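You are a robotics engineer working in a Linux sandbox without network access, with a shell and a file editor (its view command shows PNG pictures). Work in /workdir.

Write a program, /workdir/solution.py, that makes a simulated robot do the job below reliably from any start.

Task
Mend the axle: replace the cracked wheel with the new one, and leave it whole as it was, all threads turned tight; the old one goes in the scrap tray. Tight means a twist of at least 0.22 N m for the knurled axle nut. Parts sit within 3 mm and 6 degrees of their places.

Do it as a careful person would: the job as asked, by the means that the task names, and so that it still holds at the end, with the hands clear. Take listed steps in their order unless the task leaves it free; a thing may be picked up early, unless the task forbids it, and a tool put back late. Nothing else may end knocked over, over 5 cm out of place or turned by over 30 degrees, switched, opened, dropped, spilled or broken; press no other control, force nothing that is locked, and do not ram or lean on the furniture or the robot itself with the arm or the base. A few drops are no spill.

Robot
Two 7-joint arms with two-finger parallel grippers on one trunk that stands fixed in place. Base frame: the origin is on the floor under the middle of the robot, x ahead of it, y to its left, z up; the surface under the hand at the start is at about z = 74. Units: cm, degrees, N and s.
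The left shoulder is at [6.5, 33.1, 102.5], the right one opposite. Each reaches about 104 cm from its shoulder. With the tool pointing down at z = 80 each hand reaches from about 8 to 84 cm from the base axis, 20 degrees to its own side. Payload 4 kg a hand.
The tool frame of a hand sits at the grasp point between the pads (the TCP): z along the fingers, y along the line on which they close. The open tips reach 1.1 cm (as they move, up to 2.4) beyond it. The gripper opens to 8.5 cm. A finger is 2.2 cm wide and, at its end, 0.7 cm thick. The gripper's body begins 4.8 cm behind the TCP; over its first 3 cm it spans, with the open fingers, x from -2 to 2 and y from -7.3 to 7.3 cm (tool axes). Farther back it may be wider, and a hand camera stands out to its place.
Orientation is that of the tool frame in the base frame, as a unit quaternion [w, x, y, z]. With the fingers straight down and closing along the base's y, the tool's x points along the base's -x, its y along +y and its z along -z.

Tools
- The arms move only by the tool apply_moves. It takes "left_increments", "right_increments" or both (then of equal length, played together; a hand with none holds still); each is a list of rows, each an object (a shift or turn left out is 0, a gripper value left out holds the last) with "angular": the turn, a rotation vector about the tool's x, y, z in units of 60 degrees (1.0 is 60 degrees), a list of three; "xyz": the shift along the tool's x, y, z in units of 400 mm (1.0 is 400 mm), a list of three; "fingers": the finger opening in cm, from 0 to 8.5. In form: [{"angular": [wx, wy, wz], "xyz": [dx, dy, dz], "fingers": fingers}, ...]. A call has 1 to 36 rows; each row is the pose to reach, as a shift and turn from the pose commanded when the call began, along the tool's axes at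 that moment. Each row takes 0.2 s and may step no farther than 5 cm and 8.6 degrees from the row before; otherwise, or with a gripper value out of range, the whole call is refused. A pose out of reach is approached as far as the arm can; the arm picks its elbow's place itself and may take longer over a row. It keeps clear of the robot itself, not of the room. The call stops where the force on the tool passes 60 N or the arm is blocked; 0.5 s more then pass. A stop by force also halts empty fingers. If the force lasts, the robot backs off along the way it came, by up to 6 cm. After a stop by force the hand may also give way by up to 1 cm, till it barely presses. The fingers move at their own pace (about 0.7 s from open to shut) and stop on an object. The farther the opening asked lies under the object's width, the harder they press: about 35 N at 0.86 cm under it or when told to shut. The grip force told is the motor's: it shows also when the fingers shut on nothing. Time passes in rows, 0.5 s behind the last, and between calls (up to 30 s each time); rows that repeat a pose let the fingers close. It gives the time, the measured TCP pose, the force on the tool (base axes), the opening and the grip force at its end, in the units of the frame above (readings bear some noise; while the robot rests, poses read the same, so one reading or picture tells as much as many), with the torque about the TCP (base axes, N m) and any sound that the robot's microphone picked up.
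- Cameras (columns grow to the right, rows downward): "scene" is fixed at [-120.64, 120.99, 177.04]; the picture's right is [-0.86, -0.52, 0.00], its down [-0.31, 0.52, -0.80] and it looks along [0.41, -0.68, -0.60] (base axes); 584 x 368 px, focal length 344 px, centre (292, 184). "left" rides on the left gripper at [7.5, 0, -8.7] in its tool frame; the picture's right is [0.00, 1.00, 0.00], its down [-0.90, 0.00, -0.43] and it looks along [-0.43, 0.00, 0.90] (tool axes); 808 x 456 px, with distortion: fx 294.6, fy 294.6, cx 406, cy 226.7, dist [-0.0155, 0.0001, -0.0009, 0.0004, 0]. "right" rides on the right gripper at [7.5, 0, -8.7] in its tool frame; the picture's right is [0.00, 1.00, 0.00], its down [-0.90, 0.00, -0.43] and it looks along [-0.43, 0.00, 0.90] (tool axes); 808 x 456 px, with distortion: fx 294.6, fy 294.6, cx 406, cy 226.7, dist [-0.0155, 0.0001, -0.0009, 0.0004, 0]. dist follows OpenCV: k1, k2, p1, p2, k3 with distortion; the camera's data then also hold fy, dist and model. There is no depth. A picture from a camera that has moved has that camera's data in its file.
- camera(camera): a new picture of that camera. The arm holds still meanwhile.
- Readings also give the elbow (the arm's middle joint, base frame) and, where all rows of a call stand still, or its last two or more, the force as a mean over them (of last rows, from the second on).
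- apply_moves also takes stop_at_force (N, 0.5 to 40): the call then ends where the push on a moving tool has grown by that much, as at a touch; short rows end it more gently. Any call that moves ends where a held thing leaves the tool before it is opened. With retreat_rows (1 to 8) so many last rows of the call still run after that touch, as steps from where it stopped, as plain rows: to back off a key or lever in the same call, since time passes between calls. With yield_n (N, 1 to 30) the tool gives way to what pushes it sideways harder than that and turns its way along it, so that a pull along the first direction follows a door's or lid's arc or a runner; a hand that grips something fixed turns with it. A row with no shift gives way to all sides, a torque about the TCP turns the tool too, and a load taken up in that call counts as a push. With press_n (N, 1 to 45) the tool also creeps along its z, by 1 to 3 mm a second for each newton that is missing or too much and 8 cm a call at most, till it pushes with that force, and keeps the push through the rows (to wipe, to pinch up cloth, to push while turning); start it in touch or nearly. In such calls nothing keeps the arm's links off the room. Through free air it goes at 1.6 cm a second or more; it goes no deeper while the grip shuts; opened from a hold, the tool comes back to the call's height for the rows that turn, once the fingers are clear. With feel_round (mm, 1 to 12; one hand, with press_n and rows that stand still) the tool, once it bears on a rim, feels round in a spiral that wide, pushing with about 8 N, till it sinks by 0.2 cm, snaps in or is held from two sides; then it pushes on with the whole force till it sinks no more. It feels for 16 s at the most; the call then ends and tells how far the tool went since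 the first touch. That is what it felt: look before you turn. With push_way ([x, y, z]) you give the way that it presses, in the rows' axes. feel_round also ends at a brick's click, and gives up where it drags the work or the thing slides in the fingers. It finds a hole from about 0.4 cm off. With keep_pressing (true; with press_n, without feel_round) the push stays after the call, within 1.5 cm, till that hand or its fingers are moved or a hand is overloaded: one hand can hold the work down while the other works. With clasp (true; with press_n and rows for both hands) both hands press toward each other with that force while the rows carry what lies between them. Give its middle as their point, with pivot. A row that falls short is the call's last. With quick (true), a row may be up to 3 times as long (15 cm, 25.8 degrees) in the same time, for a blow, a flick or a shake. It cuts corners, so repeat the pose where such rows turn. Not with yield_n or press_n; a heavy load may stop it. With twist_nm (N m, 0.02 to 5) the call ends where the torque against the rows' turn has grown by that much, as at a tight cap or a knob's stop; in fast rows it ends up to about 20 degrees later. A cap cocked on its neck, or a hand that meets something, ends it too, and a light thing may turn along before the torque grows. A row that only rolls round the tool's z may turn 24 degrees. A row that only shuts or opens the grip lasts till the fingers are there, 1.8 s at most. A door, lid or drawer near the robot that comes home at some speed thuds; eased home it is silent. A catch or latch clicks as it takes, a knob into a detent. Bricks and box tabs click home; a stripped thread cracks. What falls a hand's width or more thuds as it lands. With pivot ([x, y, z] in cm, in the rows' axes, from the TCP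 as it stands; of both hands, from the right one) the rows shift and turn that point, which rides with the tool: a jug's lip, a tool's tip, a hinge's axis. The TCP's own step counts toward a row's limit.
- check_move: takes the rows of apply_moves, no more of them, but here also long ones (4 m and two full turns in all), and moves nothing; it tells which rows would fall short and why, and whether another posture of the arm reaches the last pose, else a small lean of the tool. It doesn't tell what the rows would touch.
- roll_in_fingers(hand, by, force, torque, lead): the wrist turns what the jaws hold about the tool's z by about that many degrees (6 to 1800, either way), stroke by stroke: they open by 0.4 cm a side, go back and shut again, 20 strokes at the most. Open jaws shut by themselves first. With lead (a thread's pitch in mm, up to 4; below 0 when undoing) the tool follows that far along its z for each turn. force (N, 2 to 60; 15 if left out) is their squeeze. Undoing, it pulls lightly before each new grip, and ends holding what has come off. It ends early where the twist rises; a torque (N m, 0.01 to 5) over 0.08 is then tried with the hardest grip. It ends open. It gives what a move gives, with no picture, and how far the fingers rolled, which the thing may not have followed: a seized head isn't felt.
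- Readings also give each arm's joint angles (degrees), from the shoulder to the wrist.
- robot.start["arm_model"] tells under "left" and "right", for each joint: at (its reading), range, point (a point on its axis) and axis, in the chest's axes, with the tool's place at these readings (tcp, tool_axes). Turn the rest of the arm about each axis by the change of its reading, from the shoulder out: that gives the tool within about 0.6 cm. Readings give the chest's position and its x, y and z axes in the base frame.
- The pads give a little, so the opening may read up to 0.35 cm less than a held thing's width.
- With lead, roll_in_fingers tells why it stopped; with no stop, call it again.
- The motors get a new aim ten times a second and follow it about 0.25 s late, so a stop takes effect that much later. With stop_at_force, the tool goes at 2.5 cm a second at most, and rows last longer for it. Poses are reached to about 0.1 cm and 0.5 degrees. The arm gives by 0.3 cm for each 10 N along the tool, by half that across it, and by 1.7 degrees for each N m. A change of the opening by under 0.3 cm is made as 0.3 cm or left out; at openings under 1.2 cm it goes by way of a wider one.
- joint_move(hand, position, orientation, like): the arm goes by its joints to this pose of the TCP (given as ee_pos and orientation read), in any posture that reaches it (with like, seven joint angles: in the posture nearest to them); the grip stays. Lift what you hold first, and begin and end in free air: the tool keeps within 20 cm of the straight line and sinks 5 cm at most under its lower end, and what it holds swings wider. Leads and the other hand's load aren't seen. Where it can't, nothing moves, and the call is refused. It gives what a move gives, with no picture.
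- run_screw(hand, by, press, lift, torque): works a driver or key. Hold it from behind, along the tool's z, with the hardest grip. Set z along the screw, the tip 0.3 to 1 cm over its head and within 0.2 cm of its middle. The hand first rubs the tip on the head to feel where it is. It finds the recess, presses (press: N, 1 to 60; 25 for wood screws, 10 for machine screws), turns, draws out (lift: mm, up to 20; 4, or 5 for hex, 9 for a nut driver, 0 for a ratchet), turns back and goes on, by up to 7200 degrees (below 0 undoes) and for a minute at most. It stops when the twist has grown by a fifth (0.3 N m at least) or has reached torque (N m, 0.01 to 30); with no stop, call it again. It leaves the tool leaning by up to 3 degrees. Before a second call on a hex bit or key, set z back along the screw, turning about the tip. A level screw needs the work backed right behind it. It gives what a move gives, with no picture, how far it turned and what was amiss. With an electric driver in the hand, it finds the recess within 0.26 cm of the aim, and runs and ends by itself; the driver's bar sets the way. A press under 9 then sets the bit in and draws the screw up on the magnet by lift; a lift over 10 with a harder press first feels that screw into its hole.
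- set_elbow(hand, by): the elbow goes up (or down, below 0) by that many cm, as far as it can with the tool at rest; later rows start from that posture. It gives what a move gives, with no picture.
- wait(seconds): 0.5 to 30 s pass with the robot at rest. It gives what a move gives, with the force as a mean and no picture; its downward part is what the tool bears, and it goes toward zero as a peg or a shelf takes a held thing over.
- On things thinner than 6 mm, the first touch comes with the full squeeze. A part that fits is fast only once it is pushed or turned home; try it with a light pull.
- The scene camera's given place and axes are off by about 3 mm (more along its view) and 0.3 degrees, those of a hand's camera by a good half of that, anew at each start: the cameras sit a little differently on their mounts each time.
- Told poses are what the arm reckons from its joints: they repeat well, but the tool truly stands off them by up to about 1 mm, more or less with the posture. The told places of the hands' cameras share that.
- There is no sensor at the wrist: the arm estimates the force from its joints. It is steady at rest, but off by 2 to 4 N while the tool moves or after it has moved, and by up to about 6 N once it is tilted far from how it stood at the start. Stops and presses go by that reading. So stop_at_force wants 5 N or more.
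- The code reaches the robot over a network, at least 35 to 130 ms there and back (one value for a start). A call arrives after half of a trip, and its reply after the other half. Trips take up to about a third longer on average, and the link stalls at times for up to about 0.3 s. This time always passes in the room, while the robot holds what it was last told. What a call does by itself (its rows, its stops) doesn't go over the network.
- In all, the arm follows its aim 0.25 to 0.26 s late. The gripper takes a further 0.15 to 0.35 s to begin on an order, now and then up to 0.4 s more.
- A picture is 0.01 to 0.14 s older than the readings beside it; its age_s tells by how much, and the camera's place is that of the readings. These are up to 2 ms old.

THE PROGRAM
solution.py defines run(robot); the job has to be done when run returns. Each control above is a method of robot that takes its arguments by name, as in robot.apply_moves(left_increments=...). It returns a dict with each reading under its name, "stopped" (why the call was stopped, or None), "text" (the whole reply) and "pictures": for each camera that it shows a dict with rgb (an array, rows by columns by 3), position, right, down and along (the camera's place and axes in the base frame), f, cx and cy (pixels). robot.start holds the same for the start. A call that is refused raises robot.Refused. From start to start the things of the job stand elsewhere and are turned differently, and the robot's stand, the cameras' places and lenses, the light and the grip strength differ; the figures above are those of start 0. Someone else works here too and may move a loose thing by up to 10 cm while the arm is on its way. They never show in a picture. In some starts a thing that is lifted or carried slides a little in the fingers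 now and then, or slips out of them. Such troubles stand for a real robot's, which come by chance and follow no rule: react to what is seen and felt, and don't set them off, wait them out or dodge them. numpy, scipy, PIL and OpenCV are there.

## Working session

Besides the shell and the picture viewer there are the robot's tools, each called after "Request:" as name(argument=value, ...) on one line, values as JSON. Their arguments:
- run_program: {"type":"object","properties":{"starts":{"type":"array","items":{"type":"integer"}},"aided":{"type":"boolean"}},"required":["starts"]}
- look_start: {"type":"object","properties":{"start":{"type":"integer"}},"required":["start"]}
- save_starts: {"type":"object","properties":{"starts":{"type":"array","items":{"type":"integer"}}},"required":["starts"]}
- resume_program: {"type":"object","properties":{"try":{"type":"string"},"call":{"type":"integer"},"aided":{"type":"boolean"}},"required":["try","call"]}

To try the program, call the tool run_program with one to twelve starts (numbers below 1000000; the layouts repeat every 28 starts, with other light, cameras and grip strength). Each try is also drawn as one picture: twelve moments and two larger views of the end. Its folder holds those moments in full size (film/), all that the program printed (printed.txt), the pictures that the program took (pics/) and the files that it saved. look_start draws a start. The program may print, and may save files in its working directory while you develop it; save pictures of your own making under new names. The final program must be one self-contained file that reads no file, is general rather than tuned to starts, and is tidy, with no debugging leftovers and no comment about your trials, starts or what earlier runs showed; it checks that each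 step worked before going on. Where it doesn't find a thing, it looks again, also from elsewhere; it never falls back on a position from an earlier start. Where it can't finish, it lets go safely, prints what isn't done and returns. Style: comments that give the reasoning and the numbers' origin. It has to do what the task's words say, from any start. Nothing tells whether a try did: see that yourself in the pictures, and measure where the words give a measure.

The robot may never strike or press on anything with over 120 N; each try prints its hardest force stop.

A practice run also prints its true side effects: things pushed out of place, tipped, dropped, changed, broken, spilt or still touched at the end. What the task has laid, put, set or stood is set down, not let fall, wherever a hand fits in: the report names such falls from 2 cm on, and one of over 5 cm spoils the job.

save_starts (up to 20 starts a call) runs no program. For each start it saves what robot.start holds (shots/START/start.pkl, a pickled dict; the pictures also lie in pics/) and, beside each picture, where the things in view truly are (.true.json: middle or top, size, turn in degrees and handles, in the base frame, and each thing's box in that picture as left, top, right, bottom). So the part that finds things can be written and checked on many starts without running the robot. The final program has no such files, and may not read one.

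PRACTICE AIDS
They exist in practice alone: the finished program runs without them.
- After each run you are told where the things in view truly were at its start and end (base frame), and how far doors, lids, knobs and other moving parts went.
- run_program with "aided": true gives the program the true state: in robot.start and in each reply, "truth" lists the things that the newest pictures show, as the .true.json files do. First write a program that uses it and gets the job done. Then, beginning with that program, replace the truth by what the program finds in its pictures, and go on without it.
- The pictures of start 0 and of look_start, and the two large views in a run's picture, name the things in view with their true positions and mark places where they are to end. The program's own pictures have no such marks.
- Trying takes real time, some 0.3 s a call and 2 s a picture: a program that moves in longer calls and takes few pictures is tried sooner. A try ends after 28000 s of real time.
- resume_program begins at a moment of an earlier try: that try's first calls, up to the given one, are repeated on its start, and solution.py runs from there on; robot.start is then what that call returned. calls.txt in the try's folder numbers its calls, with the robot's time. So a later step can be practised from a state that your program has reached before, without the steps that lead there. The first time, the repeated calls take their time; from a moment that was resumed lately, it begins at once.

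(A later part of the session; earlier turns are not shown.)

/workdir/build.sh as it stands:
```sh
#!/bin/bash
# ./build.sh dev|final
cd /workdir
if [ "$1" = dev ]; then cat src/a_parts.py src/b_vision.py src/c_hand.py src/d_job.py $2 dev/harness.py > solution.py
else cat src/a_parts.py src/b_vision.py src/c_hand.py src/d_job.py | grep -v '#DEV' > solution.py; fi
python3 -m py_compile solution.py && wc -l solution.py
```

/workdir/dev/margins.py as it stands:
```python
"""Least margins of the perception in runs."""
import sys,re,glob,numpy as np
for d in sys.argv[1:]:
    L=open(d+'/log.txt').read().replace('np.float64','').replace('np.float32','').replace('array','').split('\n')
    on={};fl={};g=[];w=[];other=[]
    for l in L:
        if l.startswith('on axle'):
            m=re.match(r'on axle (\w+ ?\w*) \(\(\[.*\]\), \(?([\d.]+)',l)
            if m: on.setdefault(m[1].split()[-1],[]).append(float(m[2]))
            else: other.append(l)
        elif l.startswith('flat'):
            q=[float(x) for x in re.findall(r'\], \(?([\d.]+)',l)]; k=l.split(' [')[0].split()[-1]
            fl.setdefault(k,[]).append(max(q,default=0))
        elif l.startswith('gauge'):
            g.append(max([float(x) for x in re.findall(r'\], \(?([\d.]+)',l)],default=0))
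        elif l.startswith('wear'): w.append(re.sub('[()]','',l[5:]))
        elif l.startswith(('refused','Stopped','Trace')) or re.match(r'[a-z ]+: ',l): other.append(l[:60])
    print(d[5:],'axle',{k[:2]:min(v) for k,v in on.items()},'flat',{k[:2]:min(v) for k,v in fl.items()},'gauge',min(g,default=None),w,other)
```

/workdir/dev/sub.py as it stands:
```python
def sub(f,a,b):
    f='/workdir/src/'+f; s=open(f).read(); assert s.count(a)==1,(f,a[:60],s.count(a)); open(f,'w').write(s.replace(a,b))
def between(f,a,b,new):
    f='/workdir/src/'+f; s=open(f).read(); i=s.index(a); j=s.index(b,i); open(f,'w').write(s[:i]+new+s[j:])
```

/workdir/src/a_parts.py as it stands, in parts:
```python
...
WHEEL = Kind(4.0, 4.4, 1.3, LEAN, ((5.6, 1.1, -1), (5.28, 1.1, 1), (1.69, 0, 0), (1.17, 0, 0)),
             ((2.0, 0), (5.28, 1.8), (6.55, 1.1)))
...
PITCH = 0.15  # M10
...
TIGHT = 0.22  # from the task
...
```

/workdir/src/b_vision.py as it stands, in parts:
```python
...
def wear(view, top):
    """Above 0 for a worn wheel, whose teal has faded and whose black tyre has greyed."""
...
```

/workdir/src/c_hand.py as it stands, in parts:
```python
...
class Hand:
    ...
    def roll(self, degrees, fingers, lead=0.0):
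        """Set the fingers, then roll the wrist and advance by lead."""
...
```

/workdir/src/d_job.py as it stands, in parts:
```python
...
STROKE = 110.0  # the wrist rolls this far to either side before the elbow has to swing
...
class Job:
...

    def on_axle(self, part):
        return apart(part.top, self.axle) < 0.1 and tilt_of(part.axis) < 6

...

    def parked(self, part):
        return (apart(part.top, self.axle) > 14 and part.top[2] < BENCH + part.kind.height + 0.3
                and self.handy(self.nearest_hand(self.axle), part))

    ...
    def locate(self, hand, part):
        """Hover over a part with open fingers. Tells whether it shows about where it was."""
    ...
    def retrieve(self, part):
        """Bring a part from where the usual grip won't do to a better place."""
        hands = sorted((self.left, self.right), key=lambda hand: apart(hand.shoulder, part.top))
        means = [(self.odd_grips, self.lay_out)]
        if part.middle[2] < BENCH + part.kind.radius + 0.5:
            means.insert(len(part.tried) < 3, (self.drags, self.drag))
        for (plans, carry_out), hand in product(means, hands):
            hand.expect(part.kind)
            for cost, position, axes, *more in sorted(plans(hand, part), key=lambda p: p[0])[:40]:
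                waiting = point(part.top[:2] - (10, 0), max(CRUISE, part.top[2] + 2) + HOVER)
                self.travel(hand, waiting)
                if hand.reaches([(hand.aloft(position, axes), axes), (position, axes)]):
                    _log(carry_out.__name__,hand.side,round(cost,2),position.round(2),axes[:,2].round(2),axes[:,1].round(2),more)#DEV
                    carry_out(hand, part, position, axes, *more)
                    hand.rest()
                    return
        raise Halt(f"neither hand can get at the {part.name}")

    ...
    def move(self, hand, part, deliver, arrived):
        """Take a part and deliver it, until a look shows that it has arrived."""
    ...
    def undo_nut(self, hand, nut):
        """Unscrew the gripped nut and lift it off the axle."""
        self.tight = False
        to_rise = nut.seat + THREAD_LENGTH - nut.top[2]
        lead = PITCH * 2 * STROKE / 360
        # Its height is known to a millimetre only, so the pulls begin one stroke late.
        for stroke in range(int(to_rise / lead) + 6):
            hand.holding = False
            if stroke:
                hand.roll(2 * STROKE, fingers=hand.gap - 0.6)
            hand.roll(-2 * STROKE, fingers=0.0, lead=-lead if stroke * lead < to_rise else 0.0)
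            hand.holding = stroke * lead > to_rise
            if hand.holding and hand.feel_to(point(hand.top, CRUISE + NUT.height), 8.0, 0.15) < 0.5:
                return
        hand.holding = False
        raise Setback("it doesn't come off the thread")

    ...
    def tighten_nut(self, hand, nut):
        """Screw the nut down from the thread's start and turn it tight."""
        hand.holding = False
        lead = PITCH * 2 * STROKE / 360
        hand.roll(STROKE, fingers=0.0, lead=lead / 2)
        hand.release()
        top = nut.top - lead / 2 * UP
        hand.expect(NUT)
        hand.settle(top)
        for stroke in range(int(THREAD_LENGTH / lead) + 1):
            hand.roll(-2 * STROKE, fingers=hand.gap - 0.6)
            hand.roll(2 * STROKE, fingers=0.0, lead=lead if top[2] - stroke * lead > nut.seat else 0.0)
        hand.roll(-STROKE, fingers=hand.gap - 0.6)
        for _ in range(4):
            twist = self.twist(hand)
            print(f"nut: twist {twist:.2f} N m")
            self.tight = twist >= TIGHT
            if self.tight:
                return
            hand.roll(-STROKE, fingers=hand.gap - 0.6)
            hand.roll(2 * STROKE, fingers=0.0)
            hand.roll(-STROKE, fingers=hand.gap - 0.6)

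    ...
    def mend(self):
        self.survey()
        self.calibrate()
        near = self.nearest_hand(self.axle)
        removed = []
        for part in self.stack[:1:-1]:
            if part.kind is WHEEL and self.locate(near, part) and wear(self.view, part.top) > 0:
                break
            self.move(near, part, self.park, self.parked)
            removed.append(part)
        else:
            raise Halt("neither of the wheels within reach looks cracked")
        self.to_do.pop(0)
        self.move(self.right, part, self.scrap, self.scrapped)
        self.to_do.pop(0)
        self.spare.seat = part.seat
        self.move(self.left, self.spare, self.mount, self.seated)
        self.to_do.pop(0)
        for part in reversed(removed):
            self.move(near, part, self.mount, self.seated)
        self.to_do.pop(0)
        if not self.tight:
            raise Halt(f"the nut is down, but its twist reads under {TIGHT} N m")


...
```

```bash
cd /workdir && python3 dev/margins.py runs/039_* ; tail -52 runs/039_start130/log.txt | sed -E 's/@@.*(nut \[[^|]*).*/@@ \1/' | cut -c1-260
```

```text
039_start100 axle {'nu': 0.91, 'wa': 0.94, 'wh': 1.0, 'sp': 0.83} flat {'nu': 1.0, 'wa': 0.97, 'wh': 0.97, 'sp': 0.86} gauge 0.9 ['0.48 0.35', '0.09 0.79'] ['washer: it slipped out of the fingers', 'washer: it slipped out of the fingers', 'nut: twist 0.34 N m']
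039_start108 axle {'nu': 0.93, 'wa': 0.86, 'wh': 0.99, 'sp': 0.82} flat {'nu': 1.0, 'wa': 0.94, 'wh': 0.96, 'sp': 0.69} gauge 0.9 ['0.53 0.33', '0.21 0.79'] ['upper spacer: it slipped out of the fingers', 'middle wheel: it slipped out of the fingers', 'washer: the fingers missed it', 'washer: it slipped out of the fingers', 'nut: twist 0.40 N m']
039_start121 axle {'nu': 0.89, 'wa': 0.85, 'wh': 1.0, 'sp': 0.8} flat {'nu': 0.94, 'wa': 0.99, 'wh': 0.96, 'sp': 0.87} gauge 0.9 ['0.45 0.4', '0.1 0.81'] ['nut: twist 0.50 N m']
039_start122 axle {'nu': 0.93, 'wa': 0.85, 'wh': 1.0, 'sp': 0.8} flat {'nu': 0.99, 'wa': 0.96, 'wh': 0.97, 'sp': 0.86} gauge 0.87 ['0.52 0.34', '0.17 0.79'] ['nut: twist 0.40 N m']
039_start124 axle {'nu': 0.96, 'wa': 0.85, 'wh': 1.0, 'sp': 0.81} flat {'nu': 1.0, 'wa': 0.99, 'wh': 0.95, 'sp': 0.91} gauge 0.94 ['0.52 0.32', '0.15 0.74'] ['nut: twist 0.45 N m']
039_start125 axle {'nu': 0.94, 'wa': 0.92, 'wh': 0.99, 'sp': 0.78} flat {'nu': 0.99, 'wa': 0.98, 'wh': 0.94, 'sp': 0.93} gauge 0.92 ['0.5 0.36', '0.17 0.78'] ['nut: twist 0.46 N m']
039_start126 axle {'nu': 0.96, 'wa': 0.94, 'wh': 1.0, 'sp': 0.83} flat {'nu': 0.97, 'wa': 1.0, 'wh': 0.97, 'sp': 0.91} gauge 0.93 ['0.51 0.33', '0.16 0.77'] ['nut: twist 0.32 N m']
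039_start128 axle {'nu': 0.92, 'wa': 0.86, 'wh': 1.0, 'sp': 0.8} flat {'nu': 1.0, 'wa': 0.89, 'wh': 0.97, 'sp': 0.75} gauge 0.92 ['0.55 0.35', '0.22 0.79'] ['nut: twist 0.43 N m']
039_start129 axle {'nu': 0.94, 'wa': 0.95, 'wh': 0.99, 'sp': 0.85} flat {'nu': 0.99, 'wa': 0.99, 'wh': 0.98, 'sp': 0.8} gauge 0.92 ['0.5 0.31', '0.13 0.75'] ['nut: twist 0.42 N m']
039_start130 axle {'nu': 0.89, 'wa': 0.89, 'wh': 0.99, 'sp': 0.83} flat {'nu': 0.97, 'wa': 0.99, 'wh': 0.97, 'sp': 0.83} gauge 0.94 ['0.43 0.4', '0.09 0.8'] ['nut: twist 0.23 N m']
039_start131 axle {'nu': 0.94, 'wa': 0.94, 'wh': 0.99, 'sp': 0.82} flat {'nu': 0.98, 'wa': 1.0, 'wh': 0.98, 'sp': 0.72} gauge 0.95 ['0.48 0.38', '0.15 0.78'] ['upper spacer: it slipped out of the fingers', 'nut: twist 0.36 N m']
039_start132 axle {'nu': 0.91, 'wa': 0.85, 'wh': 1.0, 'sp': 0.83} flat {'nu': 0.97, 'wa': 0.99, 'wh': 0.73, 'sp': 0.88} gauge 0.91 ['0.54 0.31', '0.14 0.79'] ['nut: twist 0.38 N m']
  #201 t488 r n1  [65.03, -7.98, 96.96] F [1.4, -1.0, 0.2] T [0.28, 0.28, -0.12] w 5.16 g 0.1 J [21, 51, -4, 39, 3, 89, -111]  @@ nut [65.0, -8.0, 95.3] t0 
  #202 t489 r n2  [65.05, -8.0, 97.21] F [1.4, -0.6, -1.2] T [0.21, 0.23, -0.23] w 5.16 g 0.0 J [21, 51, -4, 38, 3, 90, -111]  @@ nut [65.0, -8.0, 95.3] t0 
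  #203 t494 r n18  [64.96, -8.03, 97.22] F [0.0, 0.2, -1.1] T [0.17, 0.08, -0.16] w 4.56 g 0.0 J [10, 56, -45, 38, 36, 93, 96]  @@ nut [65.0, -8.0, 95.3] t0 
  #204 t500 r n18  [65.03, -8.01, 97.12] F [-2.2, -0.8, -0.1] T [-0.07, -0.26, 0.04] w 3.56 g 38.0 J [29, 51, 20, 40, -16, 90, -103]  @@ nut [65.0, -8.0, 95.2] t0 
  #205 t504 r n18  [65.0, -8.03, 97.09] F [1.8, 1.0, -1.0] T [0.01, 0.29, -0.11] w 4.56 g 0.1 J [17, 53, -19, 38, 15, 90, 104]  @@ nut [65.0, -8.0, 95.2] t0 
  #206 t510 r n18  [65.02, -7.97, 97.02] F [-0.9, -1.3, 0.3] T [0.33, 0.09, -0.03] w 3.6 g 37.9 J [30, 51, 22, 40, -17, 90, -102]  @@ nut [65.0, -8.0, 95.1] t0 
  #207 t514 r n18  [64.96, -7.99, 97.04] F [2.3, -0.6, -0.3] T [0.23, 0.4, 0.01] w 4.56 g 0.0 J [17, 52, -17, 39, 13, 90, 104]  @@ nut [65.0, -8.0, 95.1] t0 
  #208 t520 r n18  [65.03, -7.98, 96.93] F [-1.3, -1.2, -0.8] T [0.12, -0.01, -0.04] w 3.6 g 37.6 J [30, 51, 23, 40, -18, 90, -102]  @@ nut [65.0, -8.0, 95.0] t0 
  #209 t524 r n18  [65.02, -8.07, 96.98] F [1.4, 0.7, -1.0] T [0.03, 0.38, -0.07] w 4.6 g 0.0 J [17, 53, -17, 38, 13, 90, 105]  @@ nut [65.0, -8.0, 95.0] t0 
  #210 t530 r n18  [65.02, -7.97, 96.84] F [-1.1, -1.3, -0.8] T [0.24, 0.04, -0.1] w 3.56 g 37.8 J [29, 51, 21, 40, -16, 89, -102]  @@ nut [65.0, -8.0, 94.9] t0 
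  #211 t535 r n18  [64.98, -7.98, 96.8] F [2.5, 0.0, -0.9] T [0.06, 0.46, -0.06] w 4.56 g 0.0 J [17, 53, -18, 39, 14, 90, 104]  @@ nut [65.0, -8.0, 94.9] t0 
  #212 t540 r n18  [65.01, -7.98, 96.78] F [0.8, -0.4, -0.4] T [0.02, 0.3, 0.04] w 3.52 g 37.5 J [29, 52, 22, 40, -17, 89, -102]  @@ nut [65.0, -8.0, 94.9] t0 
  #213 t545 r n18  [64.98, -8.05, 96.66] F [1.3, 0.1, 0.6] T [0.03, 0.37, -0.04] w 4.56 g 0.1 J [17, 52, -18, 39, 14, 89, 104]  @@ nut [65.0, -8.0, 94.9] t0 
  #214 t550 r n18  [65.01, -7.98, 96.65] F [0.1, -0.8, 0.2] T [0.07, 0.17, -0.01] w 3.56 g 37.2 J [29, 51, 22, 41, -17, 89, -102]  @@ nut [65.0, -8.0, 94.8] t0 
  #215 t555 r n18  [65.02, -8.02, 96.65] F [-0.1, -0.6, -0.8] T [0.19, 0.04, -0.03] w 4.6 g 0.0 J [17, 52, -18, 39, 14, 89, 104]  @@ nut [65.0, -8.0, 94.8] t0 
  #216 t560 r n18  [65.02, -7.98, 96.6] F [0.0, -0.5, -0.9] T [0.08, 0.27, -0.1] w 3.6 g 37.8 J [30, 52, 22, 41, -17, 89, -102]  @@ nut [65.0, -8.0, 94.7] t0 
  #217 t565 r n18  [65.02, -7.99, 96.56] F [1.0, 1.0, -1.8] T [0.02, 0.28, -0.06] w 4.52 g 0.1 J [17, 52, -18, 40, 14, 88, 104]  @@ nut [65.0, -8.0, 94.7] t0 
  #218 t570 r n18  [65.01, -7.99, 96.45] F [-0.5, -1.0, 0.6] T [-0.01, 0.27, -0.12] w 3.6 g 37.7 J [30, 52, 23, 41, -18, 89, -102]  @@ nut [65.0, -8.0, 94.6] t0 
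  #219 t575 r n18  [64.95, -7.94, 96.53] F [1.7, -1.7, -1.6] T [0.43, 0.33, -0.13] w 4.6 g 0.0 J [17, 52, -17, 39, 13, 89, 104]  @@ nut [65.0, -8.0, 94.6] t0 
  #220 t581 r n18  [65.02, -8.0, 96.43] F [0.0, -0.4, -0.2] T [0.08, -0.03, -0.03] w 3.52 g 38.2 J [29, 51, 21, 41, -16, 89, -102]  @@ nut [65.0, -8.0, 94.5] t0 
  #221 t586 r n18  [65.03, -8.0, 96.47] F [2.1, -0.7, 0.8] T [0.2, 0.38, -0.07] w 4.56 g 0.1 J [17, 52, -19, 40, 15, 89, 103]  @@ nut [65.0, -8.0, 94.5] t0 
  #222 t591 r n18  [65.01, -7.93, 96.35] F [3.6, -0.5, -0.2] T [0.26, 0.13, 0.35] w 3.56 g 37.4 J [30, 51, 22, 42, -17, 88, -101]  @@ nut [65.0, -8.0, 94.4] t0 
  #223 t596 r n18  [64.96, -8.0, 96.23] F [1.2, -0.6, -0.2] T [0.15, 0.17, 0.1] w 4.56 g 0.1 J [17, 52, -18, 40, 14, 88, 104]  @@ nut [65.0, -8.0, 94.4] t0 
  #224 t601 r n18  [65.01, -8.04, 96.34] F [0.2, -1.9, -0.9] T [0.17, 0.3, 0.32] w 3.56 g 37.5 J [30, 52, 22, 41, -17, 89, -101]  @@ nut [65.0, -8.0, 94.4] t0 
  #225 t604 r n10  [64.96, -7.99, 96.38] F [1.5, -0.4, -1.5] T [0.23, 0.39, -0.06] w 4.56 g 0.0 J [23, 51, 2, 41, -1, 87, 1]  @@ nut [65.0, -8.0, 94.4] t0 
  #226 t605 r n1  [64.95, -8.01, 96.38] F [0.7, -1.2, -0.2] T [0.4, 0.33, -0.13] w 3.56 g 37.1 J [23, 51, 2, 41, -2, 87, 1]  @@ nut [65.0, -8.0, 94.4] t0 
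  #227 t606 r n1  [64.93, -8.0, 96.38] F [-0.4, -0.5, 0.6] T [0.11, 0.04, 0.3] w 3.6 g 38.1 J [23, 51, 2, 41, -2, 87, -1]  @@ nut [65.0, -8.0, 94.4] t0 
  #228 t607 r n1  [64.93, -8.0, 96.37] F [0.8, 1.5, -0.4] T [-0.05, 0.26, 0.22] w 3.6 g 37.6 J [23, 51, 3, 41, -2, 88, -4]  @@ nut [65.0, -8.0, 94.4] t0 
  #229 t608 r n1  [64.93, -7.99, 96.36] F [1.4, -0.4, 0.2] T [0.24, 0.12, 0.19] w 3.6 g 37.6 J [23, 51, 3, 41, -3, 88, -6]  @@ nut [65.0, -8.0, 94.4] t0 
  #230 t608 r n1  [64.94, -7.99, 96.36] F [1.1, -0.2, -0.9] T [0.07, 0.09, 0.16] w 3.56 g 37.8 J [24, 51, 4, 41, -3, 88, -9]  @@ nut [65.0, -8.0, 94.4] t0 
  #231 t609 r n1  [64.94, -7.99, 96.36] F [0.6, 0.1, -0.9] T [0.09, 0.05, 0.16] w 3.56 g 37.8 J [24, 51, 4, 41, -4, 88, -12]  @@ nut [65.0, -8.0, 94.4] t0 
  #232 t610 r n1  [64.92, -7.98, 96.37] F [-1.4, 0.1, -0.7] T [0.09, 0.14, 0.34] w 3.52 g 37.6 J [24, 51, 5, 40, -4, 88, -15]  @@ nut [65.0, -8.0, 94.4] t0 
  #233 t611 r n1  [64.99, -7.97, 96.37] F [0.8, 0.2, -1.6] T [0.17, 0.05, 0.48] w 3.56 g 37.8 J [24, 51, 5, 40, -4, 88, -18]  @@ nut [65.0, -8.0, 94.4] t0 
  #234 t612 r n1  [64.99, -7.97, 96.37] F [1.0, 0.0, -1.3] T [0.18, 0.19, -0.05] w 5.2 g 0.0 J [24, 51, 5, 40, -4, 88, -18]  @@ nut [65.0, -8.0, 94.4] t0 
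  #235 t613 r n1  [64.99, -7.98, 96.36] F [0.2, -0.4, -1.0] T [0.2, 0.12, -0.04] w 5.2 g 0.2 J [24, 51, 6, 40, -5, 88, -21]  @@ nut [65.0, -8.0, 94.4] t0 
  #236 t614 r n1  [64.95, -7.97, 96.35] F [0.4, 0.2, -0.5] T [0.21, 0.13, 0.04] w 5.2 g 0.1 J [25, 51, 7, 41, -5, 88, -24]  @@ nut [65.0, -8.0, 94.4] t0 
  #237 t615 r n1  [64.99, -7.98, 96.28] F [0.3, 0.3, -1.3] T [0.08, 0.08, 0.06] w 5.2 g 0.0 J [25, 51, 7, 41, -6, 88, -27]  @@ nut [65.0, -8.0, 94.4] t0 
  #238 t616 r n1  [65.0, -7.99, 96.29] F [1.4, 0.8, -1.5] T [0.04, 0.28, 0.0] w 5.2 g 0.0 J [25, 51, 8, 41, -6, 88, -29]  @@ nut [65.0, -8.0, 94.4] t0 
  #239 t617 r n1  [65.0, -8.0, 96.29] F [1.4, -0.1, -0.3] T [0.15, 0.22, -0.06] w 5.2 g 0.0 J [25, 51, 8, 41, -7, 88, -32]  @@ nut [65.0, -8.0, 94.4] t0 
  #240 t617 r n1  [65.0, -7.99, 96.3] F [1.1, -0.2, -0.8] T [0.21, 0.19, -0.04] w 5.2 g 0.2 J [25, 51, 9, 41, -7, 88, -35]  @@ nut [65.0, -8.0, 94.4] t0 
  #241 t618 r n1  [65.02, -8.02, 96.3] F [1.2, 1.7, -1.0] T [-0.22, 0.29, -0.06] w 5.2 g 0.0 J [25, 51, 9, 41, -7, 88, -38]  @@ nut [65.0, -8.0, 94.4] t0 
  #242 t620 r n5  [65.0, -8.02, 96.31] F [2.3, -1.3, -0.5] T [0.35, 0.46, -0.01] w 5.2 g 0.0 J [23, 52, 1, 40, -1, 89, 1]  @@ nut [65.0, -8.0, 94.4] t0 
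nut: twist 0.23 N m
  #243 t621 r n1  [65.01, -7.99, 96.34] F [2.1, -1.4, -0.3] T [0.36, 0.42, -0.01] w 5.2 g 0.0 J [23, 52, 1, 40, -1, 89, 0]  @@ nut [65.0, -8.0, 94.4] t0 
  #244 t622 r n2  [64.99, -7.94, 99.38] F [2.3, 1.3, -0.7] T [-0.15, 0.3, 0.03] w 5.2 g 0.1 J [23, 50, 1, 38, -1, 91, 0]  @@ nut [65.0, -8.0, 94.4] t0 
  #245 pic right wheel [65.0, -8.0, 77.8] t0 | wheel [65.0, -8.0, 84.4] t0 | wheel [65.0, -8.0, 90.9] t0 | washer [65.0, -7.9, 93.4] t0 | nut [65.0, -8.0, 94.4] t0 | CR [66.9, -28.8, 76.6] t0 | tray [66.8, -28.7, 74.4] tNone | tray [66.8, -28.7, 75.4] t0
axle fits [([0.06, 0.01, 0.09], 0.89), ([-0.0, -0.01, 0.15], 0.78), ([-0.02, 0.01, 0.09], 0.73), ([0.02, -0.02, 0.68], 0.49)]
on axle nut (array([65.04, -7.98, 95.39]), 0.89, 2.4)
The axle is mended.
  #246 t623 r n2  [64.93, -7.98, 100.05] F [1.0, -0.3, -1.1] T [0.12, 0.12, -0.09] w 5.2 g 0.0 J [23, 50, 1, 36, -1, 92, 0]  @@ nut [65.0, -8.0, 94.4] t0 
  #247 t624 r n3  [65.07, -7.97, 106.06] F [1.6, 0.2, 0.0] T [0.05, 0.33, -0.04] w 5.2 g 0.2 J [23, 53, 2, 18, -1, 107, 0]  @@ nut [65.0, -8.0, 94.4] t0 
  #248 t628 r n0 {'hand': 'right'} [43.93, -52.01, 108.04] F [2.0, -0.4, 0.3] T [0.29, 0.45, -0.06] w 5.2 g 0.1 J [-16, 15, 13, 82, -3, 82, 5]  @@ nut [65.0, -8.0, 94.4] t0 
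```

View /workdir/runs/039_start130/film.png

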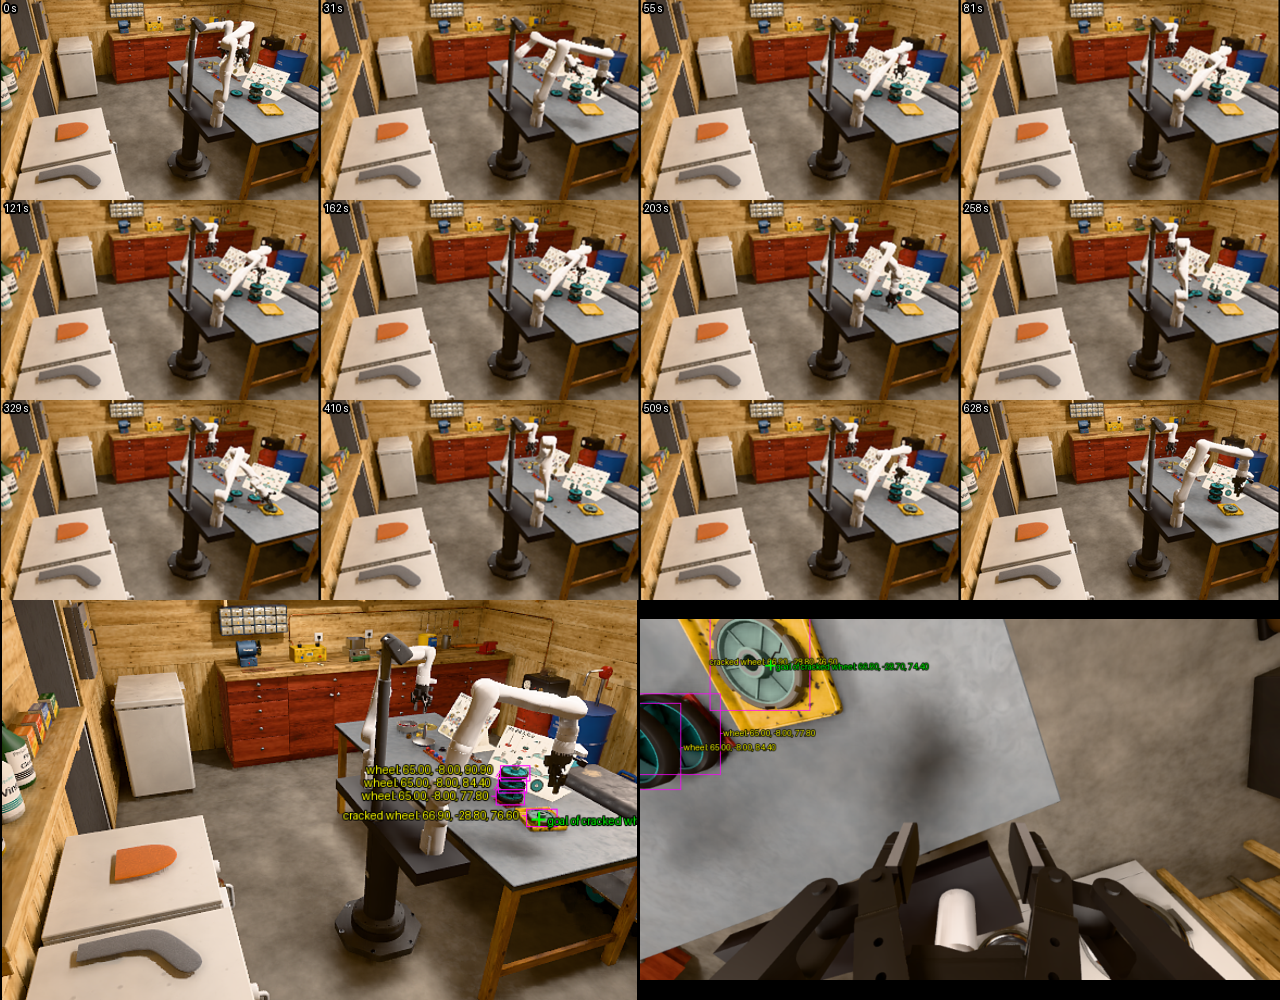

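```bash
cd /workdir && cp -r src old/src_v4 && cat > /tmp/e2.py <<'EOF'
import sys; sys.path.insert(0,'dev')
from sub import sub
sub('d_job.py','''            self.tight = twist >= TIGHT
            if self.tight:
                return
''','''            self.tight = self.tight or twist >= TIGHT
            # The medians are good to about 0.06 N m, so a narrow pass gets another stroke.
            if twist >= TIGHT + 0.06:
                return
''')
sub('d_job.py','''        hand.holding = False
        lead = PITCH * 2 * STROKE / 360
        hand.roll(STROKE, fingers=0.0, lead=lead / 2)
''','''        hand.holding = self.tight = False
        lead = PITCH * 2 * STROKE / 360
        # Half a stroke starts the thread; then the fingers take the nut anew, square to it.
        hand.roll(STROKE, fingers=0.0, lead=lead / 2)
''')
sub('d_job.py','''            for cost, position, axes, *more in sorted''','''            for _, position, axes, *more in sorted''')
sub('d_job.py','''hand.side,round(cost,2),position''','''hand.side,round(_,2),position''')
sub('d_job.py','''        for part in self.stack[:1:-1]:
            if part.kind is WHEEL and self.locate(near, part) and wear(self.view, part.top) > 0:
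                break
            self.move(near, part, self.park, self.parked)
            removed.append(part)
''','''        # From the nut down to the middle wheel; a cracked wheel is left on the axle for now.
        for part in self.stack[:1:-1]:
            self.move(near, part, self.park, lambda p: self.cracked(p) or self.parked(p))
            if self.on_axle(part):
                break
            removed.append(part)
''')
sub('d_job.py','''        self.move(self.right, part, self.scrap, self.scrapped)
''','''        self.move(self.hand_beside(self.tray.middle), part, self.scrap, self.scrapped)
''')
sub('d_job.py','''        self.move(self.left, self.spare, self.mount, self.seated)
''','''        self.move(self.hand_beside(self.spare.top), self.spare, self.mount, self.seated)
''')
sub('d_job.py','''    def on_axle(self, part):
''','''    def hand_beside(self, place):
        """The hand that gets to a place without reaching across the axle."""
        return self.left if place[1] > self.axle[1] else self.right

    def on_axle(self, part):
''')
sub('d_job.py','''    def parked(self, part):
''','''    def cracked(self, part):
        """Whether the latest look on the axle showed this part there as a worn wheel."""
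        return part.kind is WHEEL and self.on_axle(part) and wear(self.view, part.top) > 0

    def parked(self, part):
''')
EOF
python3 /tmp/e2.py && ./build.sh dev
```

```text
1557 solution.py
```

Request:
run_program(starts=[133,134,137,138,139,141,142,144,145,146,148,152], aided=true)

```text
start 133: the program ran to its end; ended at 611 s after 248 calls; force stops 0; side effects: none; picture: runs/040_start133/film.png
truly, at the start (base frame, cm): wheel middle [60.0, -13.0, 77.8], turned -90.0 degrees; wheel middle [66.9, 21.0, 76.2], turned 173.0 degrees; wheel middle [60.0, -13.0, 91.0], turned -90.0 degrees; brass axle washer middle [60.0, -13.0, 93.4], turned -90.0 degrees; knurled axle nut middle [60.0, -13.0, 94.5], turned -90.0 degrees; cracked wheel middle [60.0, -13.0, 84.4], turned -90.0 degrees; scrap tray top [64.1, -32.9, 74.4], turned -91.0 degrees; blue clutch puck middle [55.5, 35.5, 75.9], turned -180.0 degrees
truly, at the end (base frame, cm): wheel middle [60.0, -13.0, 77.8], turned -90.0 degrees; wheel middle [60.0, -13.0, 84.4], turned 142.0 degrees; wheel middle [60.0, -13.0, 90.9], turned -91.0 degrees; knurled axle nut middle [60.0, -13.0, 94.4], turned -162.0 degrees; cracked wheel middle [64.2, -33.0, 76.6], turned -110.0 degrees; scrap tray top [64.1, -32.9, 74.4], turned -91.0 degrees; scrap tray middle [64.1, -32.9, 75.4], turned -91.0 degrees
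nut: twist 0.30 N m
The axle is mended.
calls 248 real 366

start 134: the program ran to its end; ended at 678 s after 287 calls; force stops 0; side effects: none; picture: runs/040_start134/film.png
truly, at the start (base frame, cm): wheel middle [65.0, 2.0, 77.8], turned -90.0 degrees; wheel middle [64.5, 26.8, 76.2], turned 20.0 degrees; wheel middle [65.0, 2.0, 91.0], turned -90.0 degrees; knurled axle nut middle [65.0, 2.0, 94.5], turned -90.0 degrees; cracked wheel middle [65.0, 2.0, 84.4], turned -90.0 degrees; scrap tray top [69.1, -28.0, 74.4], turned -64.0 degrees
truly, at the end (base frame, cm): wheel middle [65.0, 2.0, 77.8], turned -90.0 degrees; wheel middle [65.0, 2.1, 84.4], turned 21.0 degrees; wheel middle [65.0, 2.0, 90.9], turned -91.0 degrees; brass axle washer middle [65.1, 2.0, 93.4], turned -91.0 degrees; knurled axle nut middle [65.0, 2.0, 94.4], turned -159.0 degrees; cracked wheel middle [69.2, -28.1, 76.6], turned -116.0 degrees; scrap tray top [69.1, -28.0, 74.4], turned -64.0 degrees; blue clutch puck middle [60.5, 50.5, 75.9], turned -180.0 degrees; blue clutch puck middle [60.5, 55.3, 75.9], turned -180.0 degrees; red clutch puck middle [60.5, 60.1, 75.9], turned -180.0 degrees; blue clutch puck middle [60.5, 64.9, 75.9], turned -180.0 degrees; red clutch puck middle [60.5, 69.7, 75.9], turned -180.0 degrees; red clutch puck middle [60.5, 74.5, 75.9], turned -180.0 degrees; knurled clutch nut middle [71.0, 63.0, 74.8], turned -90.0 degrees
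new wheel: it slipped out of the fingers
new wheel: it slipped out of the fingers
nut: twist 0.33 N m
The axle is mended.
calls 287 real 390

start 137: the program ran to its end; ended at 608 s after 253 calls; force stops 0; side effects: none; picture: runs/040_start137/film.png
truly, at the start (base frame, cm): wheel middle [65.0, 2.0, 77.8], turned -90.0 degrees; wheel middle [76.5, 25.7, 76.2], turned 71.0 degrees; wheel middle [65.0, 2.0, 91.0], turned -90.0 degrees; brass axle washer middle [65.0, 2.0, 93.4], turned -90.0 degrees; knurled axle nut middle [65.0, 2.0, 94.5], turned -90.0 degrees; cracked wheel middle [65.0, 2.0, 84.4], turned -90.0 degrees; scrap tray top [71.5, -20.4, 74.4], turned -114.0 degrees
truly, at the end (base frame, cm): wheel middle [65.0, 2.0, 77.8], turned -90.0 degrees; wheel middle [65.0, 2.0, 84.4], turned 48.0 degrees; wheel middle [65.0, 2.0, 90.9], turned -90.0 degrees; brass axle washer middle [65.1, 2.0, 93.4], turned -92.0 degrees; knurled axle nut middle [65.0, 2.0, 94.4], turned -166.0 degrees; cracked wheel middle [71.6, -20.2, 76.6], turned -109.0 degrees; scrap tray top [71.5, -20.4, 74.4], turned -114.0 degrees; blue clutch puck middle [60.5, 50.5, 75.9], turned -180.0 degrees; blue clutch puck middle [60.5, 55.3, 75.9], turned -180.0 degrees; red clutch puck middle [60.5, 60.1, 75.9], turned -180.0 degrees; blue clutch puck middle [60.5, 64.9, 75.9], turned -180.0 degrees; red clutch puck middle [60.5, 69.7, 75.9], turned -180.0 degrees; red clutch puck middle [60.5, 74.5, 75.9], turned -180.0 degrees; knurled clutch nut middle [71.0, 63.0, 74.8], turned -90.0 degrees
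nut: twist 0.34 N m
The axle is mended.
calls 253 real 371

start 138: the program ran to its end; ended at 598 s after 248 calls; force stops 0; side effects: none; picture: runs/040_start138/film.png
truly, at the start (base frame, cm): wheel middle [60.0, -3.0, 77.8], turned -90.0 degrees; wheel middle [63.8, 33.2, 76.2], turned -102.0 degrees; wheel middle [60.0, -3.0, 91.0], turned -90.0 degrees; knurled axle nut middle [60.0, -3.0, 94.5], turned -90.0 degrees; cracked wheel middle [60.0, -3.0, 84.4], turned -90.0 degrees; scrap tray top [74.7, -30.2, 74.4], turned -85.0 degrees
truly, at the end (base frame, cm): wheel middle [60.0, -3.0, 77.8], turned -90.0 degrees; wheel middle [60.0, -3.0, 84.4], turned -137.0 degrees; wheel middle [60.0, -3.1, 90.9], turned -92.0 degrees; knurled axle nut middle [60.0, -3.0, 94.4], turned -155.0 degrees; cracked wheel middle [74.8, -30.3, 76.6], turned -117.0 degrees; scrap tray top [74.7, -30.2, 74.4], turned -85.0 degrees; blue clutch puck middle [55.5, 50.3, 75.9], turned -180.0 degrees; red clutch puck middle [55.5, 55.1, 75.9], turned -180.0 degrees; blue clutch puck middle [55.5, 45.5, 75.9], turned -180.0 degrees; blue clutch puck middle [55.5, 59.9, 75.9], turned -180.0 degrees; red clutch puck middle [55.5, 64.7, 75.9], turned -180.0 degrees; red clutch puck middle [55.5, 69.5, 75.9], turned -180.0 degrees; knurled clutch nut middle [66.0, 58.0, 74.8], turned -90.0 degrees; stepped steel collar middle [66.0, 69.0, 74.9], turned -90.0 degrees
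nut: twist 0.28 N m
The axle is mended.
calls 248 real 353

start 139: the program ran to its end; ended at 641 s after 261 calls; force stops 0; side effects: none; picture: runs/040_start139/film.png
truly, at the start (base frame, cm): wheel middle [60.0, 2.0, 77.8], turned -90.0 degrees; wheel middle [59.8, 20.1, 76.2], turned -9.0 degrees; wheel middle [60.0, 2.0, 91.0], turned -90.0 degrees; brass axle washer middle [60.0, 2.0, 93.4], turned -90.0 degrees; knurled axle nut middle [60.0, 2.0, 94.5], turned -90.0 degrees; cracked wheel middle [60.0, 2.0, 84.4], turned -90.0 degrees; scrap tray top [74.1, -30.9, 74.4], turned -98.0 degrees
truly, at the end (base frame, cm): wheel middle [60.0, 2.0, 77.8], turned -90.0 degrees; wheel middle [60.0, 1.9, 84.4], turned -26.0 degrees; wheel middle [60.0, 2.0, 90.9], turned -92.0 degrees; brass axle washer middle [60.1, 1.9, 93.4], turned -91.0 degrees; knurled axle nut middle [60.0, 2.0, 94.4], turned -161.0 degrees; cracked wheel middle [74.2, -30.7, 76.6], turned -121.0 degrees; scrap tray top [74.1, -30.9, 74.4], turned -98.0 degrees; blue clutch puck middle [55.5, 50.5, 75.9], turned -180.0 degrees; blue clutch puck middle [55.5, 55.3, 75.9], turned -180.0 degrees; red clutch puck middle [55.5, 60.1, 75.9], turned -180.0 degrees; blue clutch puck middle [55.5, 64.9, 75.9], turned -180.0 degrees; red clutch puck middle [55.5, 69.7, 75.9], turned -180.0 degrees; red clutch puck middle [55.5, 74.5, 75.9], turned -180.0 degrees; knurled clutch nut middle [66.0, 63.0, 74.8], turned -90.0 degrees
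upper spacer: the fingers missed it
nut: twist 0.39 N m
The axle is mended.
calls 261 real 365

start 141: the program ran to its end; ended at 670 s after 288 calls; force stops 0; side effects: none; picture: runs/040_start141/film.png
truly, at the start (base frame, cm): wheel middle [65.0, 12.0, 77.8], turned -90.0 degrees; wheel middle [60.7, 36.9, 76.2], turned -16.0 degrees; wheel middle [65.0, 12.0, 91.0], turned -90.0 degrees; brass axle washer middle [65.0, 12.0, 93.4], turned -90.0 degrees; knurled axle nut middle [65.0, 12.0, 94.5], turned -90.0 degrees; cracked wheel middle [65.0, 12.0, 84.4], turned -90.0 degrees; scrap tray top [67.5, -23.0, 74.4], turned -100.0 degrees
truly, at the end (base frame, cm): wheel middle [65.0, 12.0, 77.8], turned -90.0 degrees; wheel middle [64.9, 12.0, 84.4], turned -41.0 degrees; wheel middle [65.0, 12.0, 90.9], turned -92.0 degrees; brass axle washer middle [65.0, 12.0, 93.4], turned -93.0 degrees; knurled axle nut middle [65.0, 12.0, 94.4], turned -161.0 degrees; cracked wheel middle [67.6, -23.1, 76.6], turned -118.0 degrees; scrap tray top [67.5, -23.0, 74.4], turned -100.0 degrees; blue clutch puck middle [60.5, 60.5, 75.9], turned -180.0 degrees; blue clutch puck middle [60.5, 65.3, 75.9], turned -180.0 degrees; red clutch puck middle [60.5, 70.1, 75.9], turned -180.0 degrees; blue clutch puck middle [60.5, 74.9, 75.9], turned -180.0 degrees
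nut: twist 0.26 N m
nut: twist 0.18 N m
nut: twist 0.28 N m
The axle is mended.
calls 288 real 377

start 142: the program ran to its end; ended at 622 s after 259 calls; force stops 0; side effects: none; picture: runs/040_start142/film.png
truly, at the start (base frame, cm): wheel middle [65.0, -8.0, 77.8], turned -90.0 degrees; wheel middle [68.9, 26.1, 76.2], turned 75.0 degrees; wheel middle [65.0, -8.0, 91.0], turned -90.0 degrees; brass axle washer middle [65.0, -8.0, 93.4], turned -90.0 degrees; knurled axle nut middle [65.0, -8.0, 94.5], turned -90.0 degrees; cracked wheel middle [65.0, -8.0, 84.4], turned -90.0 degrees; scrap tray top [88.5, -27.6, 74.4], turned -92.0 degrees
truly, at the end (base frame, cm): wheel middle [65.0, -8.0, 77.8], turned -90.0 degrees; wheel middle [65.0, -8.0, 84.4], turned 45.0 degrees; axle spacer middle [65.0, -7.9, 87.7], turned -91.0 degrees; wheel middle [65.0, -7.9, 90.9], turned -92.0 degrees; knurled axle nut middle [65.0, -8.0, 94.4], turned -166.0 degrees; cracked wheel middle [88.5, -27.9, 76.6], turned -104.0 degrees; scrap tray top [88.5, -27.6, 74.4], turned -92.0 degrees; red clutch puck middle [60.5, 50.1, 75.9], turned -180.0 degrees; blue clutch puck middle [60.5, 54.9, 75.9], turned -180.0 degrees; blue clutch puck middle [60.5, 45.3, 75.9], turned -180.0 degrees; red clutch puck middle [60.5, 59.7, 75.9], turned -180.0 degrees; blue clutch puck middle [60.5, 40.5, 75.9], turned -180.0 degrees; red clutch puck middle [60.5, 64.5, 75.9], turned -180.0 degrees; knurled clutch nut middle [71.0, 53.0, 74.8], turned -90.0 degrees; stepped steel collar middle [71.0, 64.0, 74.9], turned -90.0 degrees
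nut: twist 0.35 N m
The axle is mended.
calls 259 real 359

start 144: the program ran to its end; ended at 617 s after 252 calls; force stops 0; side effects: none; picture: runs/040_start144/film.png
truly, at the start (base frame, cm): wheel middle [60.0, 7.0, 77.8], turned -90.0 degrees; wheel middle [47.9, 26.7, 76.2], turned 66.0 degrees; wheel middle [60.0, 7.0, 91.0], turned -90.0 degrees; brass axle washer middle [60.0, 7.0, 93.4], turned -90.0 degrees; knurled axle nut middle [60.0, 7.0, 94.5], turned -90.0 degrees; cracked wheel middle [60.0, 7.0, 84.4], turned -90.0 degrees; scrap tray top [65.3, -27.3, 74.4], turned -115.0 degrees
truly, at the end (base frame, cm): wheel middle [60.0, 7.0, 77.8], turned -90.0 degrees; axle spacer middle [60.0, 7.0, 81.1], turned -90.0 degrees; wheel middle [60.0, 7.0, 84.4], turned 30.0 degrees; wheel middle [60.0, 7.0, 90.9], turned -92.0 degrees; brass axle washer middle [60.1, 7.0, 93.4], turned -91.0 degrees; knurled axle nut middle [60.0, 7.0, 94.4], turned -163.0 degrees; cracked wheel middle [65.4, -27.4, 76.6], turned -117.0 degrees; scrap tray top [65.3, -27.3, 74.4], turned -115.0 degrees; blue clutch puck middle [55.5, 55.5, 75.9], turned -180.0 degrees; blue clutch puck middle [55.5, 60.3, 75.9], turned -180.0 degrees; red clutch puck middle [55.5, 65.1, 75.9], turned -180.0 degrees; blue clutch puck middle [55.5, 69.9, 75.9], turned -180.0 degrees; red clutch puck middle [55.5, 74.7, 75.9], turned -180.0 degrees; knurled clutch nut middle [66.0, 68.0, 74.8], turned -90.0 degrees; red clutch puck middle [55.5, 79.5, 75.9], turned -180.0 degrees
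nut: twist 0.41 N m
The axle is mended.
calls 252 real 360

start 145: the program ran to its end; ended at 629 s after 261 calls; force stops 0; side effects: none; picture: runs/040_start145/film.png
truly, at the start (base frame, cm): wheel middle [60.0, 7.0, 77.8], turned -90.0 degrees; wheel middle [58.9, 31.5, 76.2], turned -142.0 degrees; wheel middle [60.0, 7.0, 91.0], turned -90.0 degrees; brass axle washer middle [60.0, 7.0, 93.4], turned -90.0 degrees; knurled axle nut middle [60.0, 7.0, 94.5], turned -90.0 degrees; cracked wheel middle [60.0, 7.0, 84.4], turned -90.0 degrees; scrap tray top [82.3, -16.7, 74.4], turned -125.0 degrees
truly, at the end (base frame, cm): wheel middle [60.0, 7.0, 77.8], turned -90.0 degrees; axle spacer middle [60.0, 7.0, 81.1], turned -90.0 degrees; wheel middle [60.0, 7.0, 84.4], turned -168.0 degrees; wheel middle [60.0, 7.0, 90.9], turned -91.0 degrees; brass axle washer middle [60.0, 7.0, 93.4], turned -94.0 degrees; knurled axle nut middle [60.0, 7.0, 94.4], turned -158.0 degrees; cracked wheel middle [82.2, -16.7, 76.6], turned -112.0 degrees; blue clutch puck middle [55.5, 55.5, 75.9], turned -180.0 degrees; blue clutch puck middle [55.5, 60.3, 75.9], turned -180.0 degrees; red clutch puck middle [55.5, 65.1, 75.9], turned -180.0 degrees; blue clutch puck middle [55.5, 69.9, 75.9], turned -180.0 degrees; red clutch puck middle [55.5, 74.7, 75.9], turned -180.0 degrees; knurled clutch nut middle [66.0, 68.0, 74.8], turned -90.0 degrees; red clutch puck middle [55.5, 79.5, 75.9], turned -180.0 degrees
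washer: it slipped out of the fingers
nut: twist 0.51 N m
The axle is mended.
calls 261 real 366

start 146: the program ran to its end; ended at 674 s after 293 calls; force stops 0; side effects: none; picture: runs/040_start146/film.png
truly, at the start (base frame, cm): wheel middle [60.0, -3.0, 77.8], turned -90.0 degrees; wheel middle [62.5, 29.1, 76.2], turned 174.0 degrees; wheel middle [60.0, -3.0, 91.0], turned -90.0 degrees; brass axle washer middle [60.0, -3.0, 93.4], turned -90.0 degrees; knurled axle nut middle [60.0, -3.0, 94.5], turned -90.0 degrees; cracked wheel middle [60.0, -3.0, 84.4], turned -90.0 degrees; scrap tray top [68.5, -34.2, 74.4], turned -99.0 degrees
truly, at the end (base frame, cm): wheel middle [60.0, -3.0, 77.8], turned -90.0 degrees; wheel middle [60.0, -3.0, 84.4], turned 139.0 degrees; axle spacer middle [60.0, -2.9, 87.7], turned -92.0 degrees; wheel middle [59.9, -3.0, 90.9], turned -93.0 degrees; cracked wheel middle [68.6, -34.1, 76.6], turned -120.0 degrees; scrap tray top [68.5, -34.2, 74.4], turned -99.0 degrees; blue clutch puck middle [55.5, 50.3, 75.9], turned -180.0 degrees; red clutch puck middle [55.5, 55.1, 75.9], turned -180.0 degrees; blue clutch puck middle [55.5, 45.5, 75.9], turned -180.0 degrees; blue clutch puck middle [55.5, 59.9, 75.9], turned -180.0 degrees; red clutch puck middle [55.5, 64.7, 75.9], turned -180.0 degrees; red clutch puck middle [55.5, 69.5, 75.9], turned -180.0 degrees; knurled clutch nut middle [66.0, 58.0, 74.8], turned -90.0 degrees; stepped steel collar middle [66.0, 69.0, 74.9], turned -90.0 degrees
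upper spacer: it slipped out of the fingers
new wheel: it slipped out of the fingers
new wheel: it slipped out of the fingers
nut: twist 0.53 N m
The axle is mended.
calls 293 real 410

start 148: the program ran to its end; ended at 697 s after 288 calls; force stops 0; side effects: none; picture: runs/040_start148/film.png
truly, at the start (base frame, cm): wheel middle [65.0, 2.0, 77.8], turned -90.0 degrees; wheel middle [62.2, 21.3, 76.2], turned -54.0 degrees; wheel middle [65.0, 2.0, 91.0], turned -90.0 degrees; brass axle washer middle [65.0, 2.0, 93.4], turned -90.0 degrees; knurled axle nut middle [65.0, 2.0, 94.5], turned -90.0 degrees; cracked wheel middle [65.0, 2.0, 84.4], turned -90.0 degrees; scrap tray top [67.7, -16.1, 74.4], turned -91.0 degrees
truly, at the end (base frame, cm): wheel middle [65.0, 2.0, 77.8], turned -90.0 degrees; wheel middle [65.0, 2.1, 84.4], turned -70.0 degrees; wheel middle [65.0, 2.0, 90.9], turned -85.0 degrees; brass axle washer middle [65.0, 2.0, 93.4], turned -84.0 degrees; knurled axle nut middle [65.0, 2.0, 94.4], turned -164.0 degrees; cracked wheel middle [67.5, -15.9, 76.6], turned -105.0 degrees; scrap tray top [67.7, -16.1, 74.4], turned -91.0 degrees; blue clutch puck middle [60.5, 50.5, 75.9], turned -180.0 degrees; blue clutch puck middle [60.5, 55.3, 75.9], turned -180.0 degrees; red clutch puck middle [60.5, 60.1, 75.9], turned -180.0 degrees; blue clutch puck middle [60.5, 64.9, 75.9], turned -180.0 degrees; red clutch puck middle [60.5, 69.7, 75.9], turned -180.0 degrees; red clutch puck middle [60.5, 74.5, 75.9], turned -180.0 degrees; knurled clutch nut middle [71.0, 63.0, 74.8], turned -90.0 degrees
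top wheel: it slipped out of the fingers
washer: it slipped out of the fingers
nut: twist 0.43 N m
The axle is mended.
calls 288 real 394

start 152: the program ran to its end; ended at 603 s after 251 calls; force stops 0; side effects: none; picture: runs/040_start152/film.png
truly, at the start (base frame, cm): wheel middle [65.0, 2.0, 77.8], turned -90.0 degrees; wheel middle [60.3, 26.4, 76.2], turned 89.0 degrees; wheel middle [65.0, 2.0, 91.0], turned -90.0 degrees; brass axle washer middle [65.0, 2.0, 93.4], turned -90.0 degrees; knurled axle nut middle [65.0, 2.0, 94.5], turned -90.0 degrees; cracked wheel middle [65.0, 2.0, 84.4], turned -90.0 degrees; scrap tray top [75.7, -19.6, 74.4], turned -85.0 degrees
truly, at the end (base frame, cm): wheel middle [65.0, 2.0, 77.8], turned -90.0 degrees; wheel middle [65.0, 2.0, 84.4], turned 67.0 degrees; wheel middle [65.0, 2.1, 90.9], turned -91.0 degrees; brass axle washer middle [65.0, 2.0, 93.4], turned -92.0 degrees; knurled axle nut middle [65.0, 2.0, 94.4], turned -160.0 degrees; cracked wheel middle [75.8, -19.7, 76.6], turned -109.0 degrees; scrap tray top [75.7, -19.6, 74.4], turned -85.0 degrees; blue clutch puck middle [60.5, 50.5, 75.9], turned -180.0 degrees; blue clutch puck middle [60.5, 55.3, 75.9], turned -180.0 degrees; red clutch puck middle [60.5, 60.1, 75.9], turned -180.0 degrees; blue clutch puck middle [60.5, 64.9, 75.9], turned -180.0 degrees; red clutch puck middle [60.5, 69.7, 75.9], turned -180.0 degrees; red clutch puck middle [60.5, 74.5, 75.9], turned -180.0 degrees; knurled clutch nut middle [71.0, 63.0, 74.8], turned -90.0 degrees
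nut: twist 0.46 N m
The axle is mended.
calls 251 real 369
```

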